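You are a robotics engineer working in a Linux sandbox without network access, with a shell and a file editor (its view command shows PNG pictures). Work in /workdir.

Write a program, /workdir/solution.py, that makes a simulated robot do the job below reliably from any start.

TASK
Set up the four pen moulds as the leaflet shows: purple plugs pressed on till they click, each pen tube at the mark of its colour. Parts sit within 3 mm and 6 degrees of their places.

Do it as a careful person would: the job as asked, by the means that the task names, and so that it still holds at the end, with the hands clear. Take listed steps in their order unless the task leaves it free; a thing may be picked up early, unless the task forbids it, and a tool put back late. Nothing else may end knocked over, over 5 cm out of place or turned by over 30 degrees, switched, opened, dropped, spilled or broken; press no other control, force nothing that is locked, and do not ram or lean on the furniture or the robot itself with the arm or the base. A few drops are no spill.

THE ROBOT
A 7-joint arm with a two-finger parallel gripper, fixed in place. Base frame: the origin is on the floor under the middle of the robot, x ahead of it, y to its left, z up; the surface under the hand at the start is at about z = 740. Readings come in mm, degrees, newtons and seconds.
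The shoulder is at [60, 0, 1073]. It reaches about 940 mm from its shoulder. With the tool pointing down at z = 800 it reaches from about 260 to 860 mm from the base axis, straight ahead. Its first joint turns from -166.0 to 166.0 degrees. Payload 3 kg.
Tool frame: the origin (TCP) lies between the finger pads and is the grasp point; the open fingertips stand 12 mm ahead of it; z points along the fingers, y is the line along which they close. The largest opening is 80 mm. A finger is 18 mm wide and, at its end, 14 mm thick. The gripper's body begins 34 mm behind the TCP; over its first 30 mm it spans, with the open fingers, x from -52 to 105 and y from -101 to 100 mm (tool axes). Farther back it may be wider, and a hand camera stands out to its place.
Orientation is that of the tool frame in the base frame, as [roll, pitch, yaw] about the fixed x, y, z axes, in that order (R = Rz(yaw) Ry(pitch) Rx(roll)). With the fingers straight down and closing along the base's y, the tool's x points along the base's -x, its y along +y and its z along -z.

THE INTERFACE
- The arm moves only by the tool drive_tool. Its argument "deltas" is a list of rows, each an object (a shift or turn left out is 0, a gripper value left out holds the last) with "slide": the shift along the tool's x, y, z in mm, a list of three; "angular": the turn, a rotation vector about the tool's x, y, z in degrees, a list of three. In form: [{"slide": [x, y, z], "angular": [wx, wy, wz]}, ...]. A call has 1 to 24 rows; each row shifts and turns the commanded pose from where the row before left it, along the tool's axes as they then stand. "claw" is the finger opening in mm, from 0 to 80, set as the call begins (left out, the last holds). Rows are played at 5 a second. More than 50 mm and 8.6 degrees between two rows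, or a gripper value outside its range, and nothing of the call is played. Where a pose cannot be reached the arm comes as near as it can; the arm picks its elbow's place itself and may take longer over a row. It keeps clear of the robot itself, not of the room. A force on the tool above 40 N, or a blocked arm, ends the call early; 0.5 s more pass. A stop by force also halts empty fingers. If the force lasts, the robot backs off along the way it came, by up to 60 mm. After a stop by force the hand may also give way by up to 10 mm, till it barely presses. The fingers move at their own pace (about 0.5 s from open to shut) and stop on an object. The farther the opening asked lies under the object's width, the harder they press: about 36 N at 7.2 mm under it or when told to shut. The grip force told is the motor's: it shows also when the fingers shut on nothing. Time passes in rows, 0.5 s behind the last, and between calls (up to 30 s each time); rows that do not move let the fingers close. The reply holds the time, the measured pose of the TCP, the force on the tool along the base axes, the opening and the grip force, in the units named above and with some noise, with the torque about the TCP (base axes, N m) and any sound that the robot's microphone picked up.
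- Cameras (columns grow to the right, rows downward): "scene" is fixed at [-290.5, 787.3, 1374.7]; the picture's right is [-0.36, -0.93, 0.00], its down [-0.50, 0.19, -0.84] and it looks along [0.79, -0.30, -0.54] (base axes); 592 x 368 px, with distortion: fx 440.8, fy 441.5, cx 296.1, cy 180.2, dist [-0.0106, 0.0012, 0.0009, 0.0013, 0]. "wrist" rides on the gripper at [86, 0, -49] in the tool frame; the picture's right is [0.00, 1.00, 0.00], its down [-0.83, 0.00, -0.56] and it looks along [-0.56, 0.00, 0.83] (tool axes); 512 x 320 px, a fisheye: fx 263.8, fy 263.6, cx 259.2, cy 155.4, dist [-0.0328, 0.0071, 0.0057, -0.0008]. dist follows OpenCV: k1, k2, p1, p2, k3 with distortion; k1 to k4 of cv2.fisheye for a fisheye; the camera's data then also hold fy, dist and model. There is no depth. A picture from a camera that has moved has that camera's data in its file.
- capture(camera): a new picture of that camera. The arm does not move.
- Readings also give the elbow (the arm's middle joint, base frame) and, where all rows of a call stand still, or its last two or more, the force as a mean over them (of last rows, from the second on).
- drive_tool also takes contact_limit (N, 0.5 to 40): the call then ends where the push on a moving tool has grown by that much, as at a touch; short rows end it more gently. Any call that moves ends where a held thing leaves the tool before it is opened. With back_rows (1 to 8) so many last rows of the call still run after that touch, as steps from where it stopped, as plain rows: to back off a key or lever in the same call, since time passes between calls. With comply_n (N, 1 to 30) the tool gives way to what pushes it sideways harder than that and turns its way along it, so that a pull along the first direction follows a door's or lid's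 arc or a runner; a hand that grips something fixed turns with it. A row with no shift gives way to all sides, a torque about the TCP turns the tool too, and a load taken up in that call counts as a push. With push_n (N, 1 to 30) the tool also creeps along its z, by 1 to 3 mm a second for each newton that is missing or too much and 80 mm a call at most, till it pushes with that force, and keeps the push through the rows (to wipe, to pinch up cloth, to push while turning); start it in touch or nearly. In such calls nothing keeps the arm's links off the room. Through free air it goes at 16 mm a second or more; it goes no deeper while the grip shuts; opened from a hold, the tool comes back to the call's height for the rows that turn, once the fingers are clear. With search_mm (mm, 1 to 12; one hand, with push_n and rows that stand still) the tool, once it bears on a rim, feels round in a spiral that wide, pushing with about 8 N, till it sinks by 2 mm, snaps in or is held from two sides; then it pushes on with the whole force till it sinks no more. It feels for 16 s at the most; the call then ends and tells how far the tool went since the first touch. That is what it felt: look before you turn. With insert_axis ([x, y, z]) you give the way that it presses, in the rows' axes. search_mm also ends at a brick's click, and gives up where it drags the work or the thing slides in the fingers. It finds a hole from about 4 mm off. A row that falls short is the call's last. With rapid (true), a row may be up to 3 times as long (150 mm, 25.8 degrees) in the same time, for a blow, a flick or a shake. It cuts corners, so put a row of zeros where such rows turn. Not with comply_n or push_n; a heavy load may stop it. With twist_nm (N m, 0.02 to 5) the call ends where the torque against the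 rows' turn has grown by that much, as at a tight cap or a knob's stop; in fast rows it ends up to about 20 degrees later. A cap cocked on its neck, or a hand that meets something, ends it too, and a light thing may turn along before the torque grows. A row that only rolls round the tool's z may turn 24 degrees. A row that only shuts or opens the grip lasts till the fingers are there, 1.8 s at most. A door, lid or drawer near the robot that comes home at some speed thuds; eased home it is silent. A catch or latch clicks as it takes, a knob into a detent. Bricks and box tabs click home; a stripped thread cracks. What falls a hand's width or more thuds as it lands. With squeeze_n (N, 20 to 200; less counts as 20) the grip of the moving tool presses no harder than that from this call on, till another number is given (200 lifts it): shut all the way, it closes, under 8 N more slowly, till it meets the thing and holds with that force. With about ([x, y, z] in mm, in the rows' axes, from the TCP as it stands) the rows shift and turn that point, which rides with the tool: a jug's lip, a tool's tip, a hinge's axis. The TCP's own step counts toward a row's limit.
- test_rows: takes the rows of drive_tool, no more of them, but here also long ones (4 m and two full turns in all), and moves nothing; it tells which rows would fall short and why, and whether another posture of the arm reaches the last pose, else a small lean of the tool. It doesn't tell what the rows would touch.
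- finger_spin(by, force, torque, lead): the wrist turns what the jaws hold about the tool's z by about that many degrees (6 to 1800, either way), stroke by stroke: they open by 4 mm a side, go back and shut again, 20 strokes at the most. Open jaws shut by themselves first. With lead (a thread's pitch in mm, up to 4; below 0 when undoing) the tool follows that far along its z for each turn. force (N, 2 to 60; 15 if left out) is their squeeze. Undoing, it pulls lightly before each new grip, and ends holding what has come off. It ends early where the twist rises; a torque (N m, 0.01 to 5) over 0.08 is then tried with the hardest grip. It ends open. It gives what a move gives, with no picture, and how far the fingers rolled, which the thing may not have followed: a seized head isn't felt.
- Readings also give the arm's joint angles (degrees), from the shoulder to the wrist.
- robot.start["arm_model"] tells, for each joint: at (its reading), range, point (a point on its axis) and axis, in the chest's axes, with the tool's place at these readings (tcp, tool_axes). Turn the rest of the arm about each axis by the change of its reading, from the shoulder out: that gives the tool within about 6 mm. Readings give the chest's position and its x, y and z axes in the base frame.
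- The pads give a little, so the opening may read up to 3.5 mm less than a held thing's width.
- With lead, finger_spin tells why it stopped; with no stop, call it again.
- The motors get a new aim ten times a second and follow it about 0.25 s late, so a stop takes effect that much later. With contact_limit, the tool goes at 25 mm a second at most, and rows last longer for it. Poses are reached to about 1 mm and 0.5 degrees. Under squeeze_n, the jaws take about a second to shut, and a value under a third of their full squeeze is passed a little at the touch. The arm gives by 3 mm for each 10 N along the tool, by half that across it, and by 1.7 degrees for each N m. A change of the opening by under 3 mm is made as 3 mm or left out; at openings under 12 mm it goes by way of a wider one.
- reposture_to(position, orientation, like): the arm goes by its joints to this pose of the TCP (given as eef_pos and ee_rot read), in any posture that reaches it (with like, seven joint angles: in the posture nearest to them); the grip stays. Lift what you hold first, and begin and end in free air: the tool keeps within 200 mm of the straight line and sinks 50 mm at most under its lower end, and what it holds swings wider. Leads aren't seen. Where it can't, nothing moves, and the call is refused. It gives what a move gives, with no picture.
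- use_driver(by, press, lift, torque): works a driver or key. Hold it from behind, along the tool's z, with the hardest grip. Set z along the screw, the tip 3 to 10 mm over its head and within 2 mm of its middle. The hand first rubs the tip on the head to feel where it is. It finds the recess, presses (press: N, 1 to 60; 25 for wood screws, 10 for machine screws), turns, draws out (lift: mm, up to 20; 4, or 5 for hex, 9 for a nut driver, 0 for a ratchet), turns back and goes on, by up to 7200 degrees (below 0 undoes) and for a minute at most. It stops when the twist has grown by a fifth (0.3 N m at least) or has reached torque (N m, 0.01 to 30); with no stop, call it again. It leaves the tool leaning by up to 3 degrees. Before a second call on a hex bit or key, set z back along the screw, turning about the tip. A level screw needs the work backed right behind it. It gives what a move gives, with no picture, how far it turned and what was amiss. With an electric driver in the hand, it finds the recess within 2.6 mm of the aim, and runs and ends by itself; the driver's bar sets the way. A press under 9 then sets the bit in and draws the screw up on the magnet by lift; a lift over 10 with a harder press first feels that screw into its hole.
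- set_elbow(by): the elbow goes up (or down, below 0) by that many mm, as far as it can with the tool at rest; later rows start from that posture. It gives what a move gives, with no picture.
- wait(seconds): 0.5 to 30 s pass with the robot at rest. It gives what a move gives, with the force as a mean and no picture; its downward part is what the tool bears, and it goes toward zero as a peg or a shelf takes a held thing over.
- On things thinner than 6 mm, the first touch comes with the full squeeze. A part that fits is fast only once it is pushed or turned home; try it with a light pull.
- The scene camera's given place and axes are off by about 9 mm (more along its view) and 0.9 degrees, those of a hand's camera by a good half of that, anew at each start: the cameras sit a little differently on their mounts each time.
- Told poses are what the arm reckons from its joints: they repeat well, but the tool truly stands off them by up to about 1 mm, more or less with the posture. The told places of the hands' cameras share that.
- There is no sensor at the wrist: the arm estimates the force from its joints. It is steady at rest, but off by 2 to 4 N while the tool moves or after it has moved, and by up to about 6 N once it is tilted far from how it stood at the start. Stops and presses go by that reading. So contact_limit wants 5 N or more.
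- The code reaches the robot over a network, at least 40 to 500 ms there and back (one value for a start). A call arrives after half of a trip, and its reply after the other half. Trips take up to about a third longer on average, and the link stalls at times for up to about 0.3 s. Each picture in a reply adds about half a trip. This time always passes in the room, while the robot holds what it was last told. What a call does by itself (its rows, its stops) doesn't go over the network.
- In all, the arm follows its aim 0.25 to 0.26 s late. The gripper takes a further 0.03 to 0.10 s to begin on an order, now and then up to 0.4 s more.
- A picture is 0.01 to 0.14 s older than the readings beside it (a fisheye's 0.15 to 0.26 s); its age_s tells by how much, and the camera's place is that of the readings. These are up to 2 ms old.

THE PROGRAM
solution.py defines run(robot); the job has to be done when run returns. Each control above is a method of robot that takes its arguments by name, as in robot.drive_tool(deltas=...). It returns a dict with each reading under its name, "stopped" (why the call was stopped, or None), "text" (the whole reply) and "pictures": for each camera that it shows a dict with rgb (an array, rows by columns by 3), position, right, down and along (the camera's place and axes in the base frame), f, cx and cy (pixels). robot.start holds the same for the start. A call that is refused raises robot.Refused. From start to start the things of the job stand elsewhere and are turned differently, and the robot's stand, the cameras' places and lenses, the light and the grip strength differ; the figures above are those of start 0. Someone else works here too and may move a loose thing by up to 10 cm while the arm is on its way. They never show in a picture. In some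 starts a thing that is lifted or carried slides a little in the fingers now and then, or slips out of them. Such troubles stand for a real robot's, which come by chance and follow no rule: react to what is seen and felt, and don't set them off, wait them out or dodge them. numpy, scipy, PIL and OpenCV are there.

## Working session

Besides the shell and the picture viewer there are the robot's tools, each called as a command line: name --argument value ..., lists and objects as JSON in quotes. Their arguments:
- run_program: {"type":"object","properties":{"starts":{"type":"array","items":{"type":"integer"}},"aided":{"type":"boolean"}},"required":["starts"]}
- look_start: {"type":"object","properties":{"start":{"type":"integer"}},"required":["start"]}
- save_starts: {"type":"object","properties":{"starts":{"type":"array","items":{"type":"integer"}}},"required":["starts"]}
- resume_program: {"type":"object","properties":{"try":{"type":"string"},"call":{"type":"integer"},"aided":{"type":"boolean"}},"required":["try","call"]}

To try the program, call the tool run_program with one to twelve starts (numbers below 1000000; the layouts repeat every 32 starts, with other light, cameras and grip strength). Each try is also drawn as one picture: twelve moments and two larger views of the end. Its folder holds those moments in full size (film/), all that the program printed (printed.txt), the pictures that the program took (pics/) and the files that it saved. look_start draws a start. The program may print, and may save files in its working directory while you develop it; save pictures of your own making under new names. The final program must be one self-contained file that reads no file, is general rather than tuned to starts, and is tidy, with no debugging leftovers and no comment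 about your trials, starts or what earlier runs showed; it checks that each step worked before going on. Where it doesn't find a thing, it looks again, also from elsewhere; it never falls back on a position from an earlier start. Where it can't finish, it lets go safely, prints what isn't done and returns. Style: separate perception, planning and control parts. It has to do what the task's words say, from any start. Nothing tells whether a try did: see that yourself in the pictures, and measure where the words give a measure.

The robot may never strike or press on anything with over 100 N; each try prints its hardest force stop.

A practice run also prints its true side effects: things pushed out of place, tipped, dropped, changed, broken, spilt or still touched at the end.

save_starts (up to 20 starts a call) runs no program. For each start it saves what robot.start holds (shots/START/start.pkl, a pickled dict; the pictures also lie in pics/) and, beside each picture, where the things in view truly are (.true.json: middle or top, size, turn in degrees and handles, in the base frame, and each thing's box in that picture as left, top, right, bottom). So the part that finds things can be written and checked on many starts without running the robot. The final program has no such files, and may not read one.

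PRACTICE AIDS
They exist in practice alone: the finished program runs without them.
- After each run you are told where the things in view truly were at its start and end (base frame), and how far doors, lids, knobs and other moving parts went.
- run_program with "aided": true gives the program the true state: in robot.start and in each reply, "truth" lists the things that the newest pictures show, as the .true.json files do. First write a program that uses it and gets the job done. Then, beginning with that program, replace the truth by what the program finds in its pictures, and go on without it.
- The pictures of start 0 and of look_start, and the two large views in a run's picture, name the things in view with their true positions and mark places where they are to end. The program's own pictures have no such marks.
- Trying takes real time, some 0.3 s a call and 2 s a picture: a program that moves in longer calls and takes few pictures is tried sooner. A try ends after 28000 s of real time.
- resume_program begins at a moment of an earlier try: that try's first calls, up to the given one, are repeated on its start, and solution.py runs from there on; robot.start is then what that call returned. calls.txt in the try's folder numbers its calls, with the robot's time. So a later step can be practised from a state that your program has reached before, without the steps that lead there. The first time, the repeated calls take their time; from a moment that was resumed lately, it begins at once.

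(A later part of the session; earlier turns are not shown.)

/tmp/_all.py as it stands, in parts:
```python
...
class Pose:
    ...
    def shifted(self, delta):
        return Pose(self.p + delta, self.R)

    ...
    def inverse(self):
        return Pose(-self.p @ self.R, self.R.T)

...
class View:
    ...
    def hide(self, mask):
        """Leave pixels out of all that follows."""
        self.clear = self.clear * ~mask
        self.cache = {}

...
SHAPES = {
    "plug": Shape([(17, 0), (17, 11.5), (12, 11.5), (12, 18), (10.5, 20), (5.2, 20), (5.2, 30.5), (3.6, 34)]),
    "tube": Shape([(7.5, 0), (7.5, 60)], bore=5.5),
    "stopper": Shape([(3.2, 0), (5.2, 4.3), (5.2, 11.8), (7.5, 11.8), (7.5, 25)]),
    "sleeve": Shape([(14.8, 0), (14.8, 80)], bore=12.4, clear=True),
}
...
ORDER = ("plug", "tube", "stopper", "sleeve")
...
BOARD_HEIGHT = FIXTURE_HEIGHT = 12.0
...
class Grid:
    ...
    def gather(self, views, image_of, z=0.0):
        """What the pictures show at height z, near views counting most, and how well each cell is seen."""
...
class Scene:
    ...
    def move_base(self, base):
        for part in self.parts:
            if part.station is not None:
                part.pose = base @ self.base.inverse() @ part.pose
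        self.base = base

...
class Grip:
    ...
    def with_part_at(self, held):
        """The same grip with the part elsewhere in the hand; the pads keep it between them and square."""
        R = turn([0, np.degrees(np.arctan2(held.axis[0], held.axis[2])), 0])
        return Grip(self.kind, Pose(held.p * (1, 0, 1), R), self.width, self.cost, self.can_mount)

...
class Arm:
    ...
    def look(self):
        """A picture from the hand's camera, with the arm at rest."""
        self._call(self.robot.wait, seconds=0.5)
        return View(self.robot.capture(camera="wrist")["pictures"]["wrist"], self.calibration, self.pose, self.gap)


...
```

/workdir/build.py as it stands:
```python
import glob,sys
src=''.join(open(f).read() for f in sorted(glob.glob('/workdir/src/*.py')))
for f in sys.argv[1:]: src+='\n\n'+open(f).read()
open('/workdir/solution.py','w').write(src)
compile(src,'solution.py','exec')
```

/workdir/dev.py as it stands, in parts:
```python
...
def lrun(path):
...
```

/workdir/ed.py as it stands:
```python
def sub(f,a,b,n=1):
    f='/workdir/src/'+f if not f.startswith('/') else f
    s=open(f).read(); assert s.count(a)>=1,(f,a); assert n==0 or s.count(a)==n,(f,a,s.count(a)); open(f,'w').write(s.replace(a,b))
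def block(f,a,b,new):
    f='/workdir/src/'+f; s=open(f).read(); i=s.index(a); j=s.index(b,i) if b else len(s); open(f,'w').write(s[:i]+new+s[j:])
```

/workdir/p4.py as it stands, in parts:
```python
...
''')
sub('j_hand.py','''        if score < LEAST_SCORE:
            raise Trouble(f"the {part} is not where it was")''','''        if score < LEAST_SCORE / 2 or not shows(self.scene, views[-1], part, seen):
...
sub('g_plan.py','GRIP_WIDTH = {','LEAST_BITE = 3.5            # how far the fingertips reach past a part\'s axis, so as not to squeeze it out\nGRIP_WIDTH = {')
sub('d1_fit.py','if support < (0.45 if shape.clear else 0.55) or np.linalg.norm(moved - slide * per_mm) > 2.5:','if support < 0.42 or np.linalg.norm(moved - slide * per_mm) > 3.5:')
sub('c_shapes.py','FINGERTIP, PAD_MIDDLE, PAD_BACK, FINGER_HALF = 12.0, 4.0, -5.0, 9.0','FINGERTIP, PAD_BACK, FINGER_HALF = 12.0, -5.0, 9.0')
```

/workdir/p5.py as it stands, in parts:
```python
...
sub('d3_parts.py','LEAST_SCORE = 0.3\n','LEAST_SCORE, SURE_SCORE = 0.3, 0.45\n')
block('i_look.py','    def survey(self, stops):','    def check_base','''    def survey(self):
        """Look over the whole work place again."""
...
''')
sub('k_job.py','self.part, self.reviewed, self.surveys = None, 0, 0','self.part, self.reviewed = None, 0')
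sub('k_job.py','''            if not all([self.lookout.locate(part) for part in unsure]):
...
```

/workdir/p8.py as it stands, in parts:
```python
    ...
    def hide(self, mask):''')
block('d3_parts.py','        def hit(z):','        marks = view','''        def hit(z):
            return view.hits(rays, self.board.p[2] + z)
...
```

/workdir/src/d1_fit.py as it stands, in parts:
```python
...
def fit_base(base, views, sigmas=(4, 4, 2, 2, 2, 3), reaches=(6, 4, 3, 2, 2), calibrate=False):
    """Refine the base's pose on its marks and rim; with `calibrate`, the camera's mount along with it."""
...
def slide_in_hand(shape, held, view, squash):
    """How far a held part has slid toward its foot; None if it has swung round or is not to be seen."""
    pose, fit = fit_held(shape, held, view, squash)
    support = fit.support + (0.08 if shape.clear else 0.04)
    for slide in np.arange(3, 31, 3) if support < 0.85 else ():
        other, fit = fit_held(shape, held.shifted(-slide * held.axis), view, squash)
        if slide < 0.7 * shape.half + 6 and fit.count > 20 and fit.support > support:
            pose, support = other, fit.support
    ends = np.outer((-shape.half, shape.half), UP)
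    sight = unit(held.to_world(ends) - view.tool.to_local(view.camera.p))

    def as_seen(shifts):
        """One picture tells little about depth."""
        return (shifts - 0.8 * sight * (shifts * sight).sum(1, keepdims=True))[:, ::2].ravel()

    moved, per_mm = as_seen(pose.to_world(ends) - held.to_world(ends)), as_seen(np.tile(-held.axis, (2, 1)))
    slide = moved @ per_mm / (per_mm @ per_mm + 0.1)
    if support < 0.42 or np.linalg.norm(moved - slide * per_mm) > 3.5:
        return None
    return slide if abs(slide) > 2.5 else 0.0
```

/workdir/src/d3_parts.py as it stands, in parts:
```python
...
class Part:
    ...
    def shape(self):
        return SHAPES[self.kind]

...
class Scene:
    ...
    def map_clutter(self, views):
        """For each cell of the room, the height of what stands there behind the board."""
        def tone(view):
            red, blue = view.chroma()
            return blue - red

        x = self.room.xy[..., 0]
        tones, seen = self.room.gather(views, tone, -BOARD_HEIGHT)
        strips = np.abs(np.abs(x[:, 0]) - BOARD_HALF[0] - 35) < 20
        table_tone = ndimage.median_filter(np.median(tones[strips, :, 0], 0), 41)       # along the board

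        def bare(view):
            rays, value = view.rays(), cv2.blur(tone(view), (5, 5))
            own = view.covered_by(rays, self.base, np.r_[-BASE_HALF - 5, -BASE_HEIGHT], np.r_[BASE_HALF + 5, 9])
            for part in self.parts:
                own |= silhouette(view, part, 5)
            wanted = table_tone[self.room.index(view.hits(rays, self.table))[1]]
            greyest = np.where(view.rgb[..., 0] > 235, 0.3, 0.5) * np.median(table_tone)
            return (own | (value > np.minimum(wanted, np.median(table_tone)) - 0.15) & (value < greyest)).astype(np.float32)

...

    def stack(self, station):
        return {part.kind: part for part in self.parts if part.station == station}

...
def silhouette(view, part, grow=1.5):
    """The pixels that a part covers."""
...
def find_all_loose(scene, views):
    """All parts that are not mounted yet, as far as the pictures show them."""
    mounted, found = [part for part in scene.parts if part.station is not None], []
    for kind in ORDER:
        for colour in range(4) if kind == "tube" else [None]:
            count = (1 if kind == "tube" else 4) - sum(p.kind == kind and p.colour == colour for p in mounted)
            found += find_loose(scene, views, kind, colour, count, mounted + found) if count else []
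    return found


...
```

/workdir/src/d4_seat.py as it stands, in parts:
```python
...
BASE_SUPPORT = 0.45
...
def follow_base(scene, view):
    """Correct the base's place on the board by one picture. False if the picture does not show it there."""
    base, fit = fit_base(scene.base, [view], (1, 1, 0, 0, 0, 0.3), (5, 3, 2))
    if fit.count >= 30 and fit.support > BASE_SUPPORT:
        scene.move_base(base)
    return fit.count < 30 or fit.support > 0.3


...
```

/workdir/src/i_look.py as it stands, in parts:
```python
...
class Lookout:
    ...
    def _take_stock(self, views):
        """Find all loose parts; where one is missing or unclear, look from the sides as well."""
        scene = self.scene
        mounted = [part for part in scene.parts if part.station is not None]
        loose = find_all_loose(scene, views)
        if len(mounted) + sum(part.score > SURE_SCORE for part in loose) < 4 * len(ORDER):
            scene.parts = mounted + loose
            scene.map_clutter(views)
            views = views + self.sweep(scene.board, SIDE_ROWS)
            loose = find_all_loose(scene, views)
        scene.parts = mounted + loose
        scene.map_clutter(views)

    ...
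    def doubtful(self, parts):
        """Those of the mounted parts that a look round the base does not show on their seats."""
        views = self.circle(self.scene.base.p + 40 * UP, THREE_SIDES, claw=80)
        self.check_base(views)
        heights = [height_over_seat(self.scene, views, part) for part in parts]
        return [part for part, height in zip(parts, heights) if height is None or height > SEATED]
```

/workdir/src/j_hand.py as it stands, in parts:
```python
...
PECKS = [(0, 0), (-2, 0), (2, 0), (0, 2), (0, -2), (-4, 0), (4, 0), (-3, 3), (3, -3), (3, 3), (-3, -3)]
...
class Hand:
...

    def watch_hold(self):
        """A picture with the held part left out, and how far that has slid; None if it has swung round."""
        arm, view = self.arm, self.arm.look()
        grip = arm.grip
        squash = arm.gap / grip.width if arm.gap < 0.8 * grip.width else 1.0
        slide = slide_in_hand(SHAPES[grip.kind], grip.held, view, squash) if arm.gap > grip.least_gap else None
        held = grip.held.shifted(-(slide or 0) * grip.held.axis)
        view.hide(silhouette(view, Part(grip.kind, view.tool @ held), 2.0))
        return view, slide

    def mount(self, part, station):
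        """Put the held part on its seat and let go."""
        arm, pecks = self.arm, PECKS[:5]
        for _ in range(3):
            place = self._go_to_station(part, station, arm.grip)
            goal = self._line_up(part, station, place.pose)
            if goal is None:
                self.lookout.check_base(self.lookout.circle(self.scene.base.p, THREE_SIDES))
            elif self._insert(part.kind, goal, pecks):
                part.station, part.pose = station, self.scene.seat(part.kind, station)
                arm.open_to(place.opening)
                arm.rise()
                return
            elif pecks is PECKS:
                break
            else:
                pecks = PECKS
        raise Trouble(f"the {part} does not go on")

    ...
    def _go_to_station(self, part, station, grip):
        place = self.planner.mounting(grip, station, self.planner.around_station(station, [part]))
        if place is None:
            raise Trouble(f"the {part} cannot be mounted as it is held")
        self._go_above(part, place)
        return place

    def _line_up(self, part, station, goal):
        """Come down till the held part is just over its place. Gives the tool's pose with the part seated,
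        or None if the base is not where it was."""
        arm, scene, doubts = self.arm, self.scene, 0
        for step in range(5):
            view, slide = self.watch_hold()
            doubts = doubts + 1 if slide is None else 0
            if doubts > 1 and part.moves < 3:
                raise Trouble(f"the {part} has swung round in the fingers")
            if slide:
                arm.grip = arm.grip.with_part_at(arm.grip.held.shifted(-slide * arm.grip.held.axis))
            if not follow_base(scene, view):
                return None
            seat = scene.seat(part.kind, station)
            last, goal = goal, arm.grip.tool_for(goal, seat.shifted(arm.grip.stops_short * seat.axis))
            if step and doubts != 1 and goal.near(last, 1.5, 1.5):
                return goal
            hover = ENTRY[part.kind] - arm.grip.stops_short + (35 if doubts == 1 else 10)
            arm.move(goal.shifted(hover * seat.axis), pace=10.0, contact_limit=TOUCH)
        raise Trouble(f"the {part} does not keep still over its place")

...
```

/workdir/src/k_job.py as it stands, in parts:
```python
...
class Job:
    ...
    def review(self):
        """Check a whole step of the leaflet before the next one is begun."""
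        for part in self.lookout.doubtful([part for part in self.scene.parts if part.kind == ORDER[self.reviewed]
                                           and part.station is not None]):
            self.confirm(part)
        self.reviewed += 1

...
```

```bash
cd /workdir && cat > p11.py <<'EOF'
from ed import *
sub('d1_fit.py','''    if support < 0.42 or np.linalg.norm(moved - slide * per_mm) > 3.5:
''','''    least = 0.42 if abs(slide) < 4 else 0.55 if shape.clear else 0.75
    if support < least or np.linalg.norm(moved - slide * per_mm) > 3.5:
''')
sub('d4_seat.py','''    base, fit = fit_base(scene.base, [view], (1, 1, 0, 0, 0, 0.3), (5, 3, 2))
''','''    for part in scene.mounted():
        view.hide(silhouette(view, part))
    base, fit = fit_base(scene.base, [view], (1, 1, 0, 0, 0, 0.3), (5, 3, 2))
''')
sub('d3_parts.py','''        for part in self.parts:
            if part.station is not None:
                part.pose = base @ self.base.inverse() @ part.pose
''','''        for part in self.mounted():
            part.pose = base @ self.base.inverse() @ part.pose
''')
sub('d3_parts.py','''    def stack(self, station):
''','''    def mounted(self):
        return [part for part in self.parts if part.station is not None]

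    def stack(self, station):
''')
sub('d3_parts.py','''    mounted, found = [part for part in scene.parts if part.station is not None], []
''','''    mounted, found = scene.mounted(), []
''')
sub('i_look.py','''        scene = self.scene
        mounted = [part for part in scene.parts if part.station is not None]
        loose = find_all_loose(scene, views)
''','''        scene = self.scene
        mounted, loose = scene.mounted(), find_all_loose(scene, views)
''')
sub('k_job.py','''        for part in self.lookout.doubtful([part for part in self.scene.parts if part.kind == ORDER[self.reviewed]
                                           and part.station is not None]):
''','''        for part in self.lookout.doubtful([part for part in self.scene.mounted() if part.kind == ORDER[self.reviewed]]):
''')
block('j_hand.py','    def watch_hold(self):','    def mount(self','''    def watch_hold(self, taken):
        """Correct the grip by how far the part has slid since it was `taken`. Gives a picture with the part
        left out, and whether it was seen to be held well."""
        arm, view = self.arm, self.arm.look()
        squash = arm.gap / taken.width if arm.gap < 0.8 * taken.width else 1.0
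        slide = slide_in_hand(SHAPES[taken.kind], taken.held, view, squash) if arm.gap > taken.least_gap else None
        if slide is not None:
            arm.grip = taken.with_part_at(taken.held.shifted(-slide * taken.held.axis))
        view.hide(silhouette(view, Part(taken.kind, view.tool @ arm.grip.held), 2.0))
        return view, slide is not None

''')
sub('j_hand.py','''        arm, scene, doubts = self.arm, self.scene, 0
        for step in range(5):
            view, slide = self.watch_hold()
            doubts = doubts + 1 if slide is None else 0
''','''        arm, scene, taken, doubts = self.arm, self.scene, self.arm.grip, 0
        for step in range(5):
            view, held_well = self.watch_hold(taken)
            doubts = 0 if held_well else doubts + 1
''')
sub('j_hand.py','''            if slide:
                arm.grip = arm.grip.with_part_at(arm.grip.held.shifted(-slide * arm.grip.held.axis))
''','')
sub('d3_parts.py','''        tones, seen = self.room.gather(views, tone, -BOARD_HEIGHT)
''','''        tones = self.room.gather(views, tone, -BOARD_HEIGHT)[0]
''')
EOF
python3 p11.py && cat > t57.py <<'EOF'
import os; os.environ['OMP_NUM_THREADS']='1'; os.environ['OPENBLAS_NUM_THREADS']='1'
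from dev import *
cv2.setNumThreads(1)
S=[]
for r in sorted(glob.glob('runs/02[34]_*')):
    d,view,scene=lrun(r)
    for i,o in enumerate(d['views']):
        if o['name']!='watch_hold': continue
        v=view(i); sc=scene(i); v.hide(silhouette(v,Part(v.grip.kind,v.tool@v.grip.held),2.0))
        b0,f0=fit_base(sc.base,[v],(1,1,0,0,0,.3),(5,3,2))
        for p in sc.mounted(): v.hide(silhouette(v,p))
        b1,f1=fit_base(sc.base,[v],(1,1,0,0,0,.3),(5,3,2))
        b2,f2=fit_base(sc.base.shifted(np.array([25,18,0])),[v],(1,1,0,0,0,.3),(5,3,2))
        S.append((f0.support,f0.count,f1.support,f1.count,np.abs(f0.x).max(),np.abs(f1.x).max(),f2.support,f2.count))
        if f1.count>=30 and f1.support<.55 or np.abs(f1.x).max()>1.3: print(r,i,v.grip.kind,np.array(S[-1]))
S=np.array(S); print(len(S)); print(np.percentile(S,[1,5,25,50,75,95,99],axis=0))
EOF
python3 t57.py
```

```text
runs/023_start10 83 tube [ 0.56 93.    0.63 80.    1.45  1.48  0.2  75.  ]
runs/023_start22 70 tube [ 0.21 68.    0.17 53.    0.91  0.82  0.2  41.  ]
runs/023_start22 75 tube [ 0.58 68.    0.62 53.    2.51  2.52  0.03 35.  ]
runs/023_start23 55 tube [ 0.63 46.    0.65 38.    1.75  1.77  0.    0.  ]
runs/023_start23 69 tube [ 0.37 43.    0.34 35.    0.42  0.37  0.04  9.  ]
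runs/023_start27 78 tube [  0.46 144.     0.53  65.     0.67   0.76   0.07  37.  ]
runs/024_start32 59 tube [  0.96 108.     0.96 108.     1.43   1.43   0.52 120.  ]
runs/024_start36 118 sleeve [ 0.47 54.    0.46 45.    0.24  0.2   0.24 58.  ]
runs/024_start39 78 tube [ 0.63 57.    0.69 44.    1.36  1.35  0.17 47.  ]
748
[[  0.     0.     0.     0.     0.     0.     0.     0.  ]
 [  0.34  10.     0.     0.     0.04   0.     0.     0.  ]
 [  0.83  68.     0.88  64.     0.15   0.14   0.1   54.  ]
 [  0.92  91.     0.94  86.     0.24   0.24   0.17  82.  ]
 [  0.95 113.     0.96 107.     0.38   0.38   0.27 102.  ]
 [  0.98 144.     0.98 140.65   0.66   0.66   0.5  135.  ]
 [  0.99 152.     0.99 147.     1.16   1.13   0.55 143.  ]]
```

```bash
cd /workdir && cat > p12.py <<'EOF'
from ed import *
sub('d4_seat.py','''    if fit.count >= 30 and fit.support > BASE_SUPPORT:
        scene.move_base(base)
    return fit.count < 30 or fit.support > 0.3
''','''    if fit.count >= 30 and fit.support > 0.58:
        scene.move_base(base)
        return True
    return fit.count < 30
''')
sub('j_hand.py','''        arm, pecks = self.arm, PECKS[:5]
        for _ in range(3):
            place = self._go_to_station(part, station, arm.grip)
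            goal = self._line_up(part, station, place.pose)
            if goal is None:
''','''        arm, pecks, base_checked = self.arm, PECKS[:5], False
        for _ in range(3):
            place = self._go_to_station(part, station, arm.grip)
            goal = self._line_up(part, station, place.pose, base_checked)
            base_checked = goal is None
            if goal is None:
''')
sub('j_hand.py','''    def _line_up(self, part, station, goal):
        """Come down till the held part is just over its place. Gives the tool's pose with the part seated,
        or None if the base is not where it was."""
''','''    def _line_up(self, part, station, goal, base_checked):
        """Come down till the held part is just over its place. Gives the tool's pose with the part seated,
        or None if the base has to be looked for."""
''')
sub('j_hand.py','''            if not follow_base(scene, view):
''','''            if not follow_base(scene, view) and not base_checked:
''')
EOF
python3 p12.py && python3 build.py dbg.py && cat runs/024_start33/printed.txt && tail -3 runs/024_start33/calls.txt | cut -c1-200
```

```text
Setback: the stopper is not where it was.
Setback: the sleeve does not go on.
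All four moulds are set up.
real 786s cpu 85s sim 1178s calls 670 pics 145
668 1177.2 s drive_tool
669 1178.2 s wait
670 1178.3 s capture
```

run_program --starts '[42,43,45,46,47,48,49,50,51,52,53,54]' --aided true

```text
start 42: the program ran to its end; ended at 1161 s after 657 calls; force stops 0; side effects: none; picture: runs/025_start42/film.png
truly, at the start (base frame, mm): pen mould base middle [582.0, 381.0, 767.0], turned -45.0 degrees; pen tube middle [333.0, 713.0, 782.0], turned -74.0 degrees; top stopper middle [533.0, 294.0, 747.0], turned -44.0 degrees; clear sleeve middle [909.0, 170.0, 792.0], turned 109.0 degrees; pen tube middle [307.0, 744.0, 748.0], turned -141.0 degrees; top stopper middle [822.0, 61.0, 764.0], turned -122.0 degrees; clear sleeve middle [786.0, 167.0, 792.0], turned -73.0 degrees; pen tube middle [393.0, 642.0, 782.0], turned -166.0 degrees; top stopper middle [674.0, 457.0, 764.0], turned -24.0 degrees; clear sleeve middle [880.0, 329.0, 754.0], turned 135.0 degrees; pen tube middle [318.0, 566.0, 782.0], turned -113.0 degrees; top stopper middle [846.0, 165.0, 764.0], turned -26.0 degrees; clear sleeve middle [632.0, 136.0, 755.0], turned 136.0 degrees; foot plug middle [362.0, 540.0, 769.0], turned -94.0 degrees; foot plug middle [462.0, 520.0, 769.0], turned 45.0 degrees; foot plug middle [420.0, 602.0, 769.0], turned -143.0 degrees
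truly, at the end (base frame, mm): pen mould base middle [582.0, 381.0, 767.0], turned -45.0 degrees; pen tube middle [523.0, 453.0, 824.0], turned -119.0 degrees; top stopper middle [610.0, 365.0, 856.0], turned -121.0 degrees; clear sleeve middle [566.0, 408.0, 825.0], turned -56.0 degrees; pen tube middle [566.0, 409.0, 824.0], turned -150.0 degrees; top stopper middle [566.0, 409.0, 856.0], turned 178.0 degrees; clear sleeve middle [523.0, 453.0, 825.0], turned 76.0 degrees; pen tube middle [610.0, 365.0, 824.0], turned 148.0 degrees; top stopper middle [523.0, 453.0, 856.0], turned 156.0 degrees; clear sleeve middle [654.0, 321.0, 825.0], turned 57.0 degrees; pen tube middle [653.0, 321.0, 824.0], turned -174.0 degrees; top stopper middle [653.0, 321.0, 856.0], turned -177.0 degrees; clear sleeve middle [609.0, 365.0, 825.0], turned -8.0 degrees; foot plug middle [522.0, 453.0, 791.0], turned -49.0 degrees; foot plug middle [566.0, 409.0, 791.0], turned -31.0 degrees; foot plug middle [609.0, 365.0, 791.0], turned -99.0 degrees
Setback: the yellow tube is not where it was.
All four moulds are set up.
real 758s cpu 102s sim 1160s calls 657 pics 144

start 43: the program ran to its end; ended at 937 s after 533 calls; force stops 0; side effects: none; picture: runs/025_start43/film.png
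truly, at the start (base frame, mm): pen mould base middle [391.0, 434.0, 765.0], turned -150.0 degrees; pen tube middle [275.0, 745.0, 782.0], turned -45.0 degrees; top stopper middle [666.0, 228.0, 764.0], turned -159.0 degrees; clear sleeve middle [427.0, 293.0, 755.0], turned -46.0 degrees; pen tube middle [168.0, 742.0, 748.0], turned -138.0 degrees; top stopper middle [650.0, 136.0, 752.0], turned -47.0 degrees; clear sleeve middle [661.0, 51.0, 755.0], turned -46.0 degrees; pen tube middle [256.0, 702.0, 782.0], turned -166.0 degrees; top stopper middle [562.0, 456.0, 764.0], turned 24.0 degrees; clear sleeve middle [777.0, 230.0, 792.0], turned -151.0 degrees; pen tube middle [248.0, 587.0, 782.0], turned 147.0 degrees; top stopper middle [727.0, 135.0, 764.0], turned -22.0 degrees; clear sleeve middle [691.0, 172.0, 792.0], turned 90.0 degrees; foot plug middle [321.0, 607.0, 769.0], turned 45.0 degrees; foot plug middle [327.0, 529.0, 769.0], turned 68.0 degrees; foot plug middle [358.0, 667.0, 769.0], turned 179.0 degrees
truly, at the end (base frame, mm): pen mould base middle [391.0, 435.0, 765.0], turned -150.0 degrees; pen tube middle [475.0, 474.0, 824.0], turned -60.0 degrees; top stopper middle [314.0, 380.0, 852.0], turned 127.0 degrees; clear sleeve middle [314.0, 380.0, 822.0], turned 58.0 degrees; pen tube middle [421.0, 443.0, 823.0], turned -167.0 degrees; top stopper middle [368.0, 411.0, 853.0], turned 178.0 degrees; clear sleeve middle [368.0, 412.0, 823.0], turned -59.0 degrees; pen tube middle [368.0, 411.0, 822.0], turned -166.0 degrees; top stopper middle [475.0, 474.0, 855.0], turned -93.0 degrees; clear sleeve middle [422.0, 443.0, 824.0], turned -150.0 degrees; pen tube middle [315.0, 380.0, 821.0], turned 148.0 degrees; top stopper middle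 [420.0, 442.0, 854.0], turned 83.0 degrees; clear sleeve middle [475.0, 474.0, 825.0], turned 75.0 degrees; foot plug middle [422.0, 443.0, 790.0], turned 31.0 degrees; foot plug middle [475.0, 474.0, 791.0], turned 9.0 degrees; foot plug middle [315.0, 381.0, 788.0], turned 120.0 degrees
All four moulds are set up.
real 630s cpu 63s sim 936s calls 533 pics 117

start 45: the program ran to its end; ended at 1122 s after 633 calls; force stops 0; side effects: none; picture: runs/025_start45/film.png
truly, at the start (base frame, mm): pen mould base middle [553.0, 412.0, 766.0], turned -132.0 degrees; pen tube middle [245.0, 747.0, 782.0], turned -98.0 degrees; top stopper middle [801.0, 300.0, 747.0], turned -38.0 degrees; clear sleeve middle [673.0, 60.0, 754.0], turned -10.0 degrees; pen tube middle [134.0, 718.0, 782.0], turned -164.0 degrees; top stopper middle [347.0, 428.0, 752.0], turned -92.0 degrees; clear sleeve middle [558.0, 265.0, 792.0], turned -31.0 degrees; pen tube middle [274.0, 728.0, 782.0], turned -45.0 degrees; top stopper middle [539.0, 563.0, 747.0], turned -50.0 degrees; clear sleeve middle [721.0, 340.0, 792.0], turned -170.0 degrees; pen tube middle [182.0, 649.0, 782.0], turned -19.0 degrees; top stopper middle [687.0, 249.0, 764.0], turned 112.0 degrees; clear sleeve middle [682.0, 185.0, 792.0], turned -89.0 degrees; foot plug middle [217.0, 571.0, 769.0], turned -96.0 degrees; foot plug middle [256.0, 507.0, 763.0], turned -86.0 degrees; foot plug middle [320.0, 681.0, 769.0], turned 45.0 degrees
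truly, at the end (base frame, mm): pen mould base middle [553.0, 412.0, 766.0], turned -132.0 degrees; pen tube middle [622.0, 476.0, 822.0], turned -95.0 degrees; top stopper middle [497.0, 339.0, 855.0], turned -20.0 degrees; clear sleeve middle [498.0, 338.0, 825.0], turned 63.0 degrees; pen tube middle [580.0, 430.0, 823.0], turned -160.0 degrees; top stopper middle [581.0, 431.0, 854.0], turned -89.0 degrees; clear sleeve middle [581.0, 430.0, 824.0], turned -57.0 degrees; pen tube middle [539.0, 384.0, 823.0], turned -132.0 degrees; top stopper middle [539.0, 385.0, 855.0], turned 22.0 degrees; clear sleeve middle [622.0, 476.0, 823.0], turned 149.0 degrees; pen tube middle [497.0, 338.0, 824.0], turned -16.0 degrees; top stopper middle [622.0, 476.0, 853.0], turned 114.0 degrees; clear sleeve middle [539.0, 384.0, 824.0], turned -86.0 degrees; foot plug middle [622.0, 476.0, 789.0], turned -108.0 degrees; foot plug middle [497.0, 338.0, 791.0], turned -31.0 degrees; foot plug middle [539.0, 384.0, 790.0], turned 108.0 degrees
All four moulds are set up.
real 723s cpu 77s sim 1122s calls 633 pics 139

start 46: the program ran to its end; ended at 1108 s after 539 calls; force stops 0; side effects: none; picture: runs/025_start46/film.png
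truly, at the start (base frame, mm): pen mould base middle [579.0, 338.0, 766.0], turned 40.0 degrees; pen tube middle [315.0, 733.0, 748.0], turned 44.0 degrees; top stopper middle [558.0, 460.0, 764.0], turned -108.0 degrees; clear sleeve middle [912.0, 169.0, 792.0], turned 98.0 degrees; pen tube middle [373.0, 587.0, 782.0], turned 88.0 degrees; top stopper middle [647.0, 289.0, 764.0], turned 152.0 degrees; clear sleeve middle [708.0, 88.0, 755.0], turned 132.0 degrees; pen tube middle [423.0, 592.0, 782.0], turned -134.0 degrees; top stopper middle [710.0, 432.0, 764.0], turned 145.0 degrees; clear sleeve middle [840.0, 48.0, 792.0], turned -28.0 degrees; pen tube middle [353.0, 541.0, 782.0], turned -167.0 degrees; top stopper middle [686.0, 265.0, 764.0], turned 17.0 degrees; clear sleeve middle [894.0, 92.0, 792.0], turned -35.0 degrees; foot plug middle [401.0, 518.0, 769.0], turned -153.0 degrees; foot plug middle [494.0, 425.0, 769.0], turned -93.0 degrees; foot plug middle [472.0, 603.0, 769.0], turned 46.0 degrees
truly, at the end (base frame, mm): pen mould base middle [579.0, 338.0, 766.0], turned 40.0 degrees; pen tube middle [502.0, 284.0, 821.0], turned -103.0 degrees; top stopper middle [550.0, 323.0, 854.0], turned -25.0 degrees; clear sleeve middle [597.0, 363.0, 824.0], turned -59.0 degrees; pen tube middle [550.0, 323.0, 822.0], turned 82.0 degrees; top stopper middle [502.0, 284.0, 853.0], turned 85.0 degrees; clear sleeve middle [646.0, 402.0, 825.0], turned 73.0 degrees; pen tube middle [597.0, 363.0, 823.0], turned -140.0 degrees; top stopper middle [645.0, 402.0, 855.0], turned 123.0 degrees; clear sleeve middle [502.0, 284.0, 822.0], turned -34.0 degrees; pen tube middle [645.0, 403.0, 824.0], turned -173.0 degrees; top stopper middle [597.0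, 363.0, 855.0], turned -79.0 degrees; clear sleeve middle [550.0, 324.0, 823.0], turned 4.0 degrees; foot plug middle [550.0, 324.0, 789.0], turned 125.0 degrees; foot plug middle [502.0, 284.0, 788.0], turned -99.0 degrees; foot plug middle [598.0, 363.0, 790.0], turned 99.0 degrees
All four moulds are set up.
real 690s cpu 60s sim 1107s calls 539 pics 115

start 47: the program ran to its end; ended at 995 s after 559 calls; force stops 0; side effects: none; picture: runs/025_start47/film.png
truly, at the start (base frame, mm): pen mould base middle [553.0, 385.0, 767.0], turned 87.0 degrees; pen tube middle [311.0, 683.0, 782.0], turned -146.0 degrees; top stopper middle [830.0, 41.0, 764.0], turned -50.0 degrees; clear sleeve middle [880.0, 255.0, 755.0], turned 137.0 degrees; pen tube middle [321.0, 604.0, 782.0], turned -123.0 degrees; clear sleeve middle [612.0, 193.0, 792.0], turned 147.0 degrees; pen tube middle [375.0, 581.0, 782.0], turned 14.0 degrees; top stopper middle [754.0, 294.0, 764.0], turned 92.0 degrees; clear sleeve middle [812.0, 164.0, 792.0], turned 140.0 degrees; pen tube middle [335.0, 576.0, 782.0], turned -45.0 degrees; top stopper middle [781.0, 125.0, 764.0], turned -116.0 degrees; clear sleeve middle [661.0, 159.0, 792.0], turned 8.0 degrees; foot plug middle [330.0, 484.0, 769.0], turned 96.0 degrees; foot plug middle [386.0, 437.0, 769.0], turned 160.0 degrees; foot plug middle [425.0, 610.0, 769.0], turned -41.0 degrees; foot plug middle [472.0, 530.0, 769.0], turned 45.0 degrees
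truly, at the end (base frame, mm): pen mould base middle [552.0, 385.0, 767.0], turned 86.0 degrees; pen tube middle [539.0, 293.0, 824.0], turned -136.0 degrees; top stopper middle [547.0, 416.0, 856.0], turned -42.0 degrees; clear sleeve middle [551.0, 478.0, 825.0], turned -149.0 degrees; pen tube middle [543.0, 354.0, 824.0], turned -111.0 degrees; top stopper middle [539.0, 293.0, 856.0], turned -71.0 degrees; clear sleeve middle [539.0, 292.0, 825.0], turned 99.0 degrees; pen tube middle [546.0, 416.0, 824.0], turned 13.0 degrees; top stopper middle [550.0, 479.0, 856.0], turned 84.0 degrees; clear sleeve middle [546.0, 417.0, 825.0], turned 152.0 degrees; pen tube middle [550.0, 478.0, 824.0], turned -108.0 degrees; top stopper middle [543.0, 355.0, 856.0], turned 90.0 degrees; clear sleeve middle [543.0, 355.0, 825.0], turned 20.0 degrees; foot plug middle [543.0, 354.0, 791.0], turned 93.0 degrees; foot plug middle [539.0, 292.0, 791.0], turned 173.0 degrees; foot plug middle [550.0, 478.0, 791.0], turned -29.0 degrees
Setback: the part has slipped out of the fingers.
Setback: the part has slipped out of the fingers.
All four moulds are set up.
real 668s cpu 66s sim 995s calls 559 pics 122

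start 48: the program ran to its end; ended at 1144 s after 580 calls; force stops 0; side effects: none; picture: runs/025_start48/film.png
truly, at the start (base frame, mm): pen mould base middle [543.0, -54.0, 766.0], turned 175.0 degrees; pen tube middle [676.0, 355.0, 782.0], turned 138.0 degrees; top stopper middle [624.0, -330.0, 764.0], turned -127.0 degrees; clear sleeve middle [527.0, -224.0, 792.0], turned -91.0 degrees; pen tube middle [601.0, 374.0, 782.0], turned 165.0 degrees; top stopper middle [584.0, -361.0, 764.0], turned 141.0 degrees; clear sleeve middle [756.0, -361.0, 754.0], turned -90.0 degrees; pen tube middle [658.0, 271.0, 782.0], turned -90.0 degrees; top stopper middle [705.0, -241.0, 764.0], turned -112.0 degrees; clear sleeve middle [656.0, -419.0, 792.0], turned 165.0 degrees; pen tube middle [603.0, 304.0, 782.0], turned -99.0 degrees; top stopper middle [511.0, -135.0, 764.0], turned -89.0 degrees; clear sleeve middle [455.0, -340.0, 755.0], turned -90.0 degrees; foot plug middle [464.0, 204.0, 751.0], turned 74.0 degrees; foot plug middle [556.0, 65.0, 769.0], turned -142.0 degrees; foot plug middle [635.0, 223.0, 769.0], turned -78.0 degrees
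truly, at the end (base frame, mm): pen mould base middle [543.0, -53.0, 766.0], turned 174.0 degrees; pen tube middle [634.0, -71.0, 824.0], turned 131.0 degrees; top stopper middle [510.0, -57.0, 854.0], turned -43.0 degrees; clear sleeve middle [634.0, -71.0, 825.0], turned -97.0 degrees; pen tube middle [573.0, -64.0, 823.0], turned 159.0 degrees; top stopper middle [572.0, -64.0, 855.0], turned 44.0 degrees; clear sleeve middle [449.0, -51.0, 822.0], turned 99.0 degrees; pen tube middle [511.0, -58.0, 822.0], turned -96.0 degrees; top stopper middle [448.0, -51.0, 853.0], turned 106.0 degrees; clear sleeve middle [573.0, -64.0, 824.0], turned 159.0 degrees; pen tube middle [449.0, -51.0, 821.0], turned -106.0 degrees; top stopper middle [633.0, -70.0, 855.0], turned -170.0 degrees; clear sleeve middle [511.0, -58.0, 823.0], turned 41.0 degrees; foot plug middle [449.0, -51.0, 788.0], turned -127.0 degrees; foot plug middle [634.0, -71.0, 791.0], turned -148.0 degrees; foot plug middle [511.0, -58.0, 789.0], turned -145.0 degrees
All four moulds are set up.
real 729s cpu 64s sim 1143s calls 580 pics 122

start 49: the program ran to its end; ended at 906 s after 535 calls; force stops 0; side effects: none; picture: runs/025_start49/film.png
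truly, at the start (base frame, mm): pen mould base middle [625.0, -118.0, 766.0], turned -159.0 degrees; pen tube middle [696.0, 316.0, 782.0], turned 27.0 degrees; top stopper middle [621.0, -408.0, 764.0], turned 53.0 degrees; clear sleeve middle [580.0, -286.0, 792.0], turned 158.0 degrees; pen tube middle [593.0, 257.0, 782.0], turned -133.0 degrees; top stopper middle [743.0, -321.0, 764.0], turned 0.0 degrees; clear sleeve middle [572.0, -376.0, 792.0], turned 55.0 degrees; pen tube middle [713.0, 242.0, 782.0], turned 12.0 degrees; top stopper middle [795.0, -311.0, 752.0], turned 50.0 degrees; clear sleeve middle [555.0, -558.0, 754.0], turned 162.0 degrees; pen tube middle [593.0, 193.0, 782.0], turned 143.0 degrees; top stopper middle [749.0, -504.0, 764.0], turned -3.0 degrees; clear sleeve middle [573.0, -460.0, 792.0], turned -47.0 degrees; foot plug middle [644.0, 155.0, 769.0], turned 0.0 degrees; foot plug middle [649.0, 21.0, 769.0], turned 143.0 degrees; foot plug middle [708.0, 155.0, 769.0], turned 0.0 degrees
truly, at the end (base frame, mm): pen mould base middle [625.0, -118.0, 766.0], turned -158.0 degrees; pen tube middle [714.0, -91.0, 824.0], turned 35.0 degrees; top stopper middle [714.0, -91.0, 856.0], turned 60.0 degrees; clear sleeve middle [714.0, -91.0, 825.0], turned 166.0 degrees; pen tube middle [656.0, -114.0, 823.0], turned -127.0 degrees; top stopper middle [599.0, -136.0, 854.0], turned 7.0 degrees; clear sleeve middle [657.0, -114.0, 824.0], turned 62.0 degrees; pen tube middle [599.0, -137.0, 823.0], turned 20.0 degrees; top stopper middle [656.0, -113.0, 855.0], turned 27.0 degrees; clear sleeve middle [540.0, -160.0, 823.0], turned 36.0 degrees; pen tube middle [541.0, -160.0, 822.0], turned 149.0 degrees; top stopper middle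 [541.0, -159.0, 853.0], turned 18.0 degrees; clear sleeve middle [599.0, -137.0, 824.0], turned -40.0 degrees; foot plug middle [657.0, -114.0, 790.0], turned 6.0 degrees; foot plug middle [714.0, -91.0, 791.0], turned 150.0 degrees; foot plug middle [541.0, -160.0, 789.0], turned -24.0 degrees
All four moulds are set up.
real 627s cpu 61s sim 905s calls 535 pics 113

start 50: the program ran to its end; ended at 842 s after 526 calls; force stops 0; side effects: none; picture: runs/025_start50/film.png
truly, at the start (base frame, mm): pen mould base middle [644.0, 388.0, 766.0], turned 38.0 degrees; pen tube middle [380.0, 668.0, 782.0], turned -127.0 degrees; top stopper middle [422.0, 358.0, 748.0], turned -57.0 degrees; clear sleeve middle [861.0, 183.0, 792.0], turned 162.0 degrees; pen tube middle [324.0, 617.0, 782.0], turned 168.0 degrees; top stopper middle [787.0, 151.0, 764.0], turned -164.0 degrees; clear sleeve middle [887.0, 110.0, 792.0], turned 146.0 degrees; pen tube middle [427.0, 656.0, 782.0], turned -47.0 degrees; top stopper middle [607.0, 473.0, 764.0], turned -32.0 degrees; clear sleeve middle [761.0, 91.0, 792.0], turned -148.0 degrees; pen tube middle [364.0, 537.0, 782.0], turned 179.0 degrees; top stopper middle [690.0, 173.0, 764.0], turned -66.0 degrees; clear sleeve middle [672.0, 249.0, 792.0], turned 157.0 degrees; foot plug middle [392.0, 498.0, 769.0], turned 165.0 degrees; foot plug middle [521.0, 447.0, 769.0], turned -54.0 degrees; foot plug middle [445.0, 577.0, 769.0], turned 71.0 degrees
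truly, at the end (base frame, mm): pen mould base middle [644.0, 388.0, 766.0], turned 39.0 degrees; pen tube middle [567.0, 337.0, 824.0], turned 153.0 degrees; top stopper middle [713.0, 453.0, 853.0], turned 147.0 degrees; clear sleeve middle [664.0, 413.0, 824.0], turned 128.0 degrees; pen tube middle [615.0, 375.0, 823.0], turned 163.0 degrees; top stopper middle [664.0, 415.0, 854.0], turned -153.0 degrees; clear sleeve middle [712.0, 453.0, 823.0], turned -128.0 degrees; pen tube middle [664.0, 414.0, 823.0], turned -52.0 degrees; top stopper middle [616.0, 376.0, 855.0], turned 52.0 degrees; clear sleeve middle [615.0, 376.0, 824.0], turned -154.0 degrees; pen tube middle [712.0, 453.0, 822.0], turned 174.0 degrees; top stopper middle [567.0, 337.0, 855.0], turned -129.0 degrees; clear sleeve middle [567.0, 336.0, 825.0], turned 153.0 degrees; foot plug middle [566.0, 336.0, 791.0], turned -109.0 degrees; foot plug middle [615.0, 375.0, 790.0], turned -59.0 degrees; foot plug middle [663.0, 414.0, 790.0], turned 51.0 degrees
All four moulds are set up.
real 612s cpu 58s sim 842s calls 526 pics 114

start 51: the program ran to its end; ended at 1278 s after 714 calls; force stops 0; side effects: none; picture: runs/025_start51/film.png
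truly, at the start (base frame, mm): pen mould base middle [520.0, 297.0, 767.0], turned -27.0 degrees; pen tube middle [327.0, 678.0, 782.0], turned -45.0 degrees; top stopper middle [852.0, 44.0, 747.0], turned -131.0 degrees; clear sleeve middle [889.0, 32.0, 755.0], turned 37.0 degrees; pen tube middle [249.0, 561.0, 782.0], turned -104.0 degrees; top stopper middle [617.0, 144.0, 747.0], turned 138.0 degrees; clear sleeve middle [757.0, 120.0, 792.0], turned -158.0 degrees; pen tube middle [343.0, 632.0, 782.0], turned 99.0 degrees; top stopper middle [694.0, 429.0, 752.0], turned 70.0 degrees; clear sleeve middle [840.0, 223.0, 792.0], turned -139.0 degrees; pen tube middle [316.0, 516.0, 782.0], turned -65.0 degrees; top stopper middle [789.0, 277.0, 764.0], turned 170.0 degrees; clear sleeve middle [831.0, 128.0, 792.0], turned -161.0 degrees; foot plug middle [306.0, 427.0, 752.0], turned -90.0 degrees; foot plug middle [397.0, 432.0, 769.0], turned -149.0 degrees; foot plug middle [404.0, 565.0, 769.0], turned 102.0 degrees
truly, at the end (base frame, mm): pen mould base middle [520.0, 297.0, 767.0], turned -27.0 degrees; pen tube middle [441.0, 346.0, 824.0], turned -87.0 degrees; top stopper middle [606.0, 262.0, 856.0], turned -135.0 degrees; clear sleeve middle [606.0, 262.0, 825.0], turned -156.0 degrees; pen tube middle [496.0, 318.0, 824.0], turned -146.0 degrees; top stopper middle [496.0, 319.0, 856.0], turned -76.0 degrees; clear sleeve middle [496.0, 318.0, 825.0], turned 160.0 degrees; pen tube middle [552.0, 290.0, 824.0], turned 43.0 degrees; top stopper middle [441.0, 346.0, 856.0], turned 28.0 degrees; clear sleeve middle [441.0, 347.0, 825.0], turned -91.0 degrees; pen tube middle [607.0, 262.0, 824.0], turned -102.0 degrees; top stopper middle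 [552.0, 290.0, 856.0], turned 68.0 degrees; clear sleeve middle [551.0, 290.0, 825.0], turned 157.0 degrees; foot plug middle [607.0, 262.0, 791.0], turned 50.0 degrees; foot plug middle [441.0, 346.0, 791.0], turned 139.0 degrees; foot plug middle [496.0, 318.0, 791.0], turned 30.0 degrees
Setback: the plug is not where it was.
Setback: the part has slipped out of the fingers.
Setback: the part has slipped out of the fingers.
All four moulds are set up.
real 787s cpu 91s sim 1278s calls 714 pics 157

start 52: the program ran to its end; ended at 1031 s after 540 calls; force stops 0; side effects: none; picture: runs/025_start52/film.png
truly, at the start (base frame, mm): pen mould base middle [555.0, 396.0, 766.0], turned 50.0 degrees; pen tube middle [264.0, 748.0, 782.0], turned -125.0 degrees; top stopper middle [719.0, 155.0, 764.0], turned -41.0 degrees; clear sleeve middle [712.0, 208.0, 792.0], turned 168.0 degrees; pen tube middle [144.0, 719.0, 748.0], turned -128.0 degrees; top stopper middle [751.0, 127.0, 764.0], turned -55.0 degrees; clear sleeve middle [813.0, 191.0, 792.0], turned -92.0 degrees; pen tube middle [317.0, 719.0, 782.0], turned 92.0 degrees; top stopper middle [559.0, 519.0, 764.0], turned 171.0 degrees; clear sleeve middle [641.0, 279.0, 792.0], turned 122.0 degrees; pen tube middle [267.0, 698.0, 782.0], turned -119.0 degrees; top stopper middle [781.0, 161.0, 764.0], turned 152.0 degrees; clear sleeve middle [862.0, 228.0, 792.0], turned -71.0 degrees; foot plug middle [301.0, 601.0, 769.0], turned -38.0 degrees; foot plug middle [374.0, 482.0, 769.0], turned 172.0 degrees; foot plug middle [382.0, 658.0, 769.0], turned -93.0 degrees
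truly, at the end (base frame, mm): pen mould base middle [556.0, 396.0, 766.0], turned 50.0 degrees; pen tube middle [489.0, 330.0, 822.0], turned -134.0 degrees; top stopper middle [489.0, 329.0, 853.0], turned 98.0 degrees; clear sleeve middle [529.0, 378.0, 824.0], turned 173.0 degrees; pen tube middle [529.0, 377.0, 823.0], turned -115.0 degrees; top stopper middle [529.0, 377.0, 854.0], turned -65.0 degrees; clear sleeve middle [569.0, 425.0, 824.0], turned -87.0 degrees; pen tube middle [569.0, 425.0, 823.0], turned 96.0 degrees; top stopper middle [569.0, 425.0, 855.0], turned -125.0 degrees; clear sleeve middle [490.0, 330.0, 823.0], turned 112.0 degrees; pen tube middle [608.0, 473.0, 824.0], turned -114.0 degrees; top stopper middle [608.0, 472.0, 855.0], turned 96.0 degrees; clear sleeve middle [609.0, 472.0, 825.0], turned -97.0 degrees; foot plug middle [529.0, 378.0, 790.0], turned -34.0 degrees; foot plug middle [490.0, 330.0, 789.0], turned 161.0 degrees; foot plug middle [569.0, 425.0, 790.0], turned -164.0 degrees
All four moulds are set up.
real 676s cpu 59s sim 1030s calls 540 pics 116

start 53: the program ran to its end; ended at 1148 s after 591 calls; force stops 0; side effects: none; picture: runs/025_start53/film.png
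truly, at the start (base frame, mm): pen mould base middle [531.0, 8.0, 767.0], turned -90.0 degrees; pen tube middle [560.0, 458.0, 748.0], turned 178.0 degrees; top stopper middle [650.0, -341.0, 764.0], turned 7.0 degrees; clear sleeve middle [499.0, -192.0, 792.0], turned 169.0 degrees; pen tube middle [518.0, 407.0, 782.0], turned 151.0 degrees; top stopper middle [459.0, -21.0, 764.0], turned 9.0 degrees; clear sleeve middle [569.0, -463.0, 755.0], turned 177.0 degrees; pen tube middle [589.0, 354.0, 782.0], turned 112.0 degrees; top stopper middle [672.0, -38.0, 752.0], turned -64.0 degrees; clear sleeve middle [638.0, -224.0, 792.0], turned 131.0 degrees; pen tube middle [461.0, 305.0, 782.0], turned -61.0 degrees; top stopper middle [651.0, -464.0, 747.0], turned -4.0 degrees; clear sleeve middle [608.0, -369.0, 792.0], turned -90.0 degrees; foot plug middle [541.0, 271.0, 769.0], turned 172.0 degrees; foot plug middle [474.0, 206.0, 769.0], turned 88.0 degrees; foot plug middle [624.0, 277.0, 769.0], turned -4.0 degrees
truly, at the end (base frame, mm): pen mould base middle [531.0, 8.0, 767.0], turned -90.0 degrees; pen tube middle [539.0, 101.0, 824.0], turned 105.0 degrees; top stopper middle [539.0, 40.0, 856.0], turned 22.0 degrees; clear sleeve middle [540.0, 101.0, 825.0], turned -161.0 degrees; pen tube middle [539.0, 39.0, 824.0], turned -164.0 degrees; top stopper middle [539.0, 102.0, 856.0], turned 54.0 degrees; clear sleeve middle [540.0, -85.0, 825.0], turned -170.0 degrees; pen tube middle [539.0, -23.0, 824.0], turned 64.0 degrees; top stopper middle [539.0, -23.0, 856.0], turned -124.0 degrees; clear sleeve middle [540.0, 39.0, 825.0], turned 177.0 degrees; pen tube middle [540.0, -85.0, 824.0], turned -106.0 degrees; top stopper middle [540.0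, -85.0, 856.0], turned 36.0 degrees; clear sleeve middle [540.0, -23.0, 825.0], turned -163.0 degrees; foot plug middle [539.0, 39.0, 791.0], turned -172.0 degrees; foot plug middle [539.0, 101.0, 791.0], turned 87.0 degrees; foot plug middle [539.0, -85.0, 791.0], turned -106.0 degrees
Setback: the plug is not where it was.
Setback: the part has slipped out of the fingers.
All four moulds are set up.
real 720s cpu 70s sim 1147s calls 591 pics 138

start 54: the program ran to its end; ended at 2268 s after 1306 calls; force stops 0; side effects: none; picture: runs/025_start54/film.png
truly, at the start (base frame, mm): pen mould base middle [594.0, -271.0, 767.0], turned -146.0 degrees; pen tube middle [597.0, 234.0, 782.0], turned 137.0 degrees; top stopper middle [504.0, -518.0, 752.0], turned -74.0 degrees; clear sleeve middle [454.0, -493.0, 755.0], turned -85.0 degrees; pen tube middle [533.0, 284.0, 748.0], turned 0.0 degrees; top stopper middle [553.0, -445.0, 764.0], turned -168.0 degrees; clear sleeve middle [651.0, -551.0, 792.0], turned 47.0 degrees; pen tube middle [598.0, 165.0, 782.0], turned -31.0 degrees; top stopper middle [697.0, -110.0, 764.0], turned -107.0 degrees; clear sleeve middle [458.0, -565.0, 755.0], turned -89.0 degrees; pen tube middle [522.0, 180.0, 782.0], turned 67.0 degrees; top stopper middle [543.0, -91.0, 764.0], turned 22.0 degrees; clear sleeve middle [709.0, -414.0, 792.0], turned 175.0 degrees; foot plug middle [577.0, 89.0, 769.0], turned 104.0 degrees; foot plug middle [527.0, -35.0, 769.0], turned 91.0 degrees; foot plug middle [653.0, 82.0, 769.0], turned -88.0 degrees
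truly, at the end (base frame, mm): pen mould base middle [595.0, -271.0, 767.0], turned -146.0 degrees; pen tube middle [676.0, -226.0, 824.0], turned 144.0 degrees; top stopper middle [527.0, -333.0, 856.0], turned 171.0 degrees; clear sleeve middle [574.0, -296.0, 825.0], turned -80.0 degrees; pen tube middle [627.0, -262.0, 825.0], turned 93.0 degrees; top stopper middle [574.0, -296.0, 856.0], turned 153.0 degrees; clear sleeve middle [631.0, -266.0, 832.0], turned 49.0 degrees; pen tube middle [574.0, -295.0, 824.0], turned -27.0 degrees; top stopper middle [629.0, -265.0, 856.0], turned -133.0 degrees; clear sleeve middle [529.0, -334.0, 833.0], turned 160.0 degrees; pen tube middle [524.0, -331.0, 825.0], turned 73.0 degrees; top stopper middle [676.0, -226.0, 856.0], turned 29.0 degrees; clear sleeve middle [676.0, -226.0, 825.0], turned 173.0 degrees; foot plug middle [625.0, -261.0, 791.0], turned 48.0 degrees; foot plug middle [677.0, -226.0, 791.0], turned 96.0 degrees; foot plug middle [574.0, -295.0, 791.0], turned -84.0 degrees
Setback: the hand was stopped on its way down.
All four moulds are set up.
real 1392s cpu 92s sim 2268s calls 1306 pics 241
```

```bash
cd /workdir; grep -n "TASK\|TROUBLE\|RESEAT" runs/025_start54/log.txt | cut -c1-150 | head -60
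```

```text
6:   94 c58 TASK plug tilt 0 at [-88. 131.] r527 -> 0 slant 0 lean 0/0 cost 0.0+0.0+0.1 open 32
21:  169 c89 TASK plug tilt 0 at [-39. 255.] r582 -> 1 slant 0 lean 0/0 cost 0.0+0.0+0.1 open 32
36:  227 c120 TASK plug tilt 0 at [ 37. 249.] r657 -> 2 slant 0 lean 0/0 cost 0.0+0.0+0.1 open 32
51:  286 c151 TASK plug tilt 0 at [ 61. 134.] r675 -> 3 slant 0 lean 0/0 cost 0.0+0.0+0.1 open 32
71:  356 c190 TASK blue tube tilt 0 at [-95. 345.] r551 -> 3 slant 0 lean 0/0 cost 0.0+0.0+-0.0 open 25
84:  403 c213 TASK green tube tilt 0 at [-18. 331.] r619 -> 2 slant 0 lean 0/0 cost 0.0+0.0+-0.0 open 25
97:  454 c238 TASK red tube tilt 0 at [-20. 400.] r640 -> 0 slant 0 lean 0/0 cost 0.0+0.0+-0.0 open 25
110:  506 c263 TASK yellow tube tilt 89 at [-84. 450.] r603 -> 1 slant -59 lean 30/60 cost 0.0+0.2+0.9 open 25
145:  629 c329 TASK stopper tilt 0 at [-71.  75.] r550 -> 0 slant 0 lean 0/0 cost 0.1+0.0+-0.0 open 25
175:  733 c394 RESEAT stopper 0.0
177:  746 c400 TASK stopper tilt 0 at [82. 57.] r704 -> 1 slant 0 lean 0/0 cost 0.1+0.0+-0.0 open 25
230:  912 c513 RESEAT stopper 0.0
232:  925 c519 TASK stopper tilt 0 at [ -59. -279.] r708 -> 2 slant 0 lean 0/0 cost 0.1+0.0+-0.0 open 25
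301: 1131 c662 RESEAT stopper 0.0
303: 1144 c668 TASK stopper tilt 0 at [-108. -352.] r721 -> 3 slant 0 lean 0/0 cost 0.1+0.2+-0.0 open 25
333: 1255 c737 RESEAT stopper 0.0
345: 1307 c769 RESEAT stopper 0.0
352: 1347 c792 RESEAT stopper 0.0
364: 1411 c832 RESEAT stopper 0.0
366: 1423 c838 TASK sleeve tilt 0 at [  97. -247.] r820 -> 0 slant 0 lean 0/0 cost 0.0+0.0+-0.0 open 39
392: 1523 c897 RESEAT sleeve 0.0
394: 1538 c903 TASK sleeve tilt 0 at [  40. -384.] r852 -> 1 slant -15 lean 15/14 cost 0.0+0.1+0.0 open 39
420: 1642 c965 RESEAT sleeve 0.0
422: 1658 c971 TASK sleeve tilt 89 at [-158. -328.] r669 -> 2 slant -45 lean 45/44 cost 0.0+0.4+0.6 open 39
448: 1773 c1033 RESEAT sleeve 0.0
450: 1788 c1039 TASK sleeve tilt 89 at [-153. -398.] r725 -> 3 slant -45 lean 45/44 cost 0.0+0.4+0.4 open 39
476: 1900 c1100 RESEAT sleeve 0.0
488: 1954 c1132 RESEAT sleeve 0.0
495: 1996 c1155 RESEAT sleeve 0.0
502: 2037 c1178 RESEAT sleeve 0.0
509: 2076 c1201 RESEAT sleeve 0.0
510: 2086 c1204 TROUBLE the hand was stopped on its way down
521: 2127 c1231 RESEAT sleeve 0.0
528: 2170 c1254 RESEAT sleeve 0.0
535: 2211 c1277 RESEAT sleeve 0.0
542: 2252 c1300 RESEAT sleeve 0.0
```

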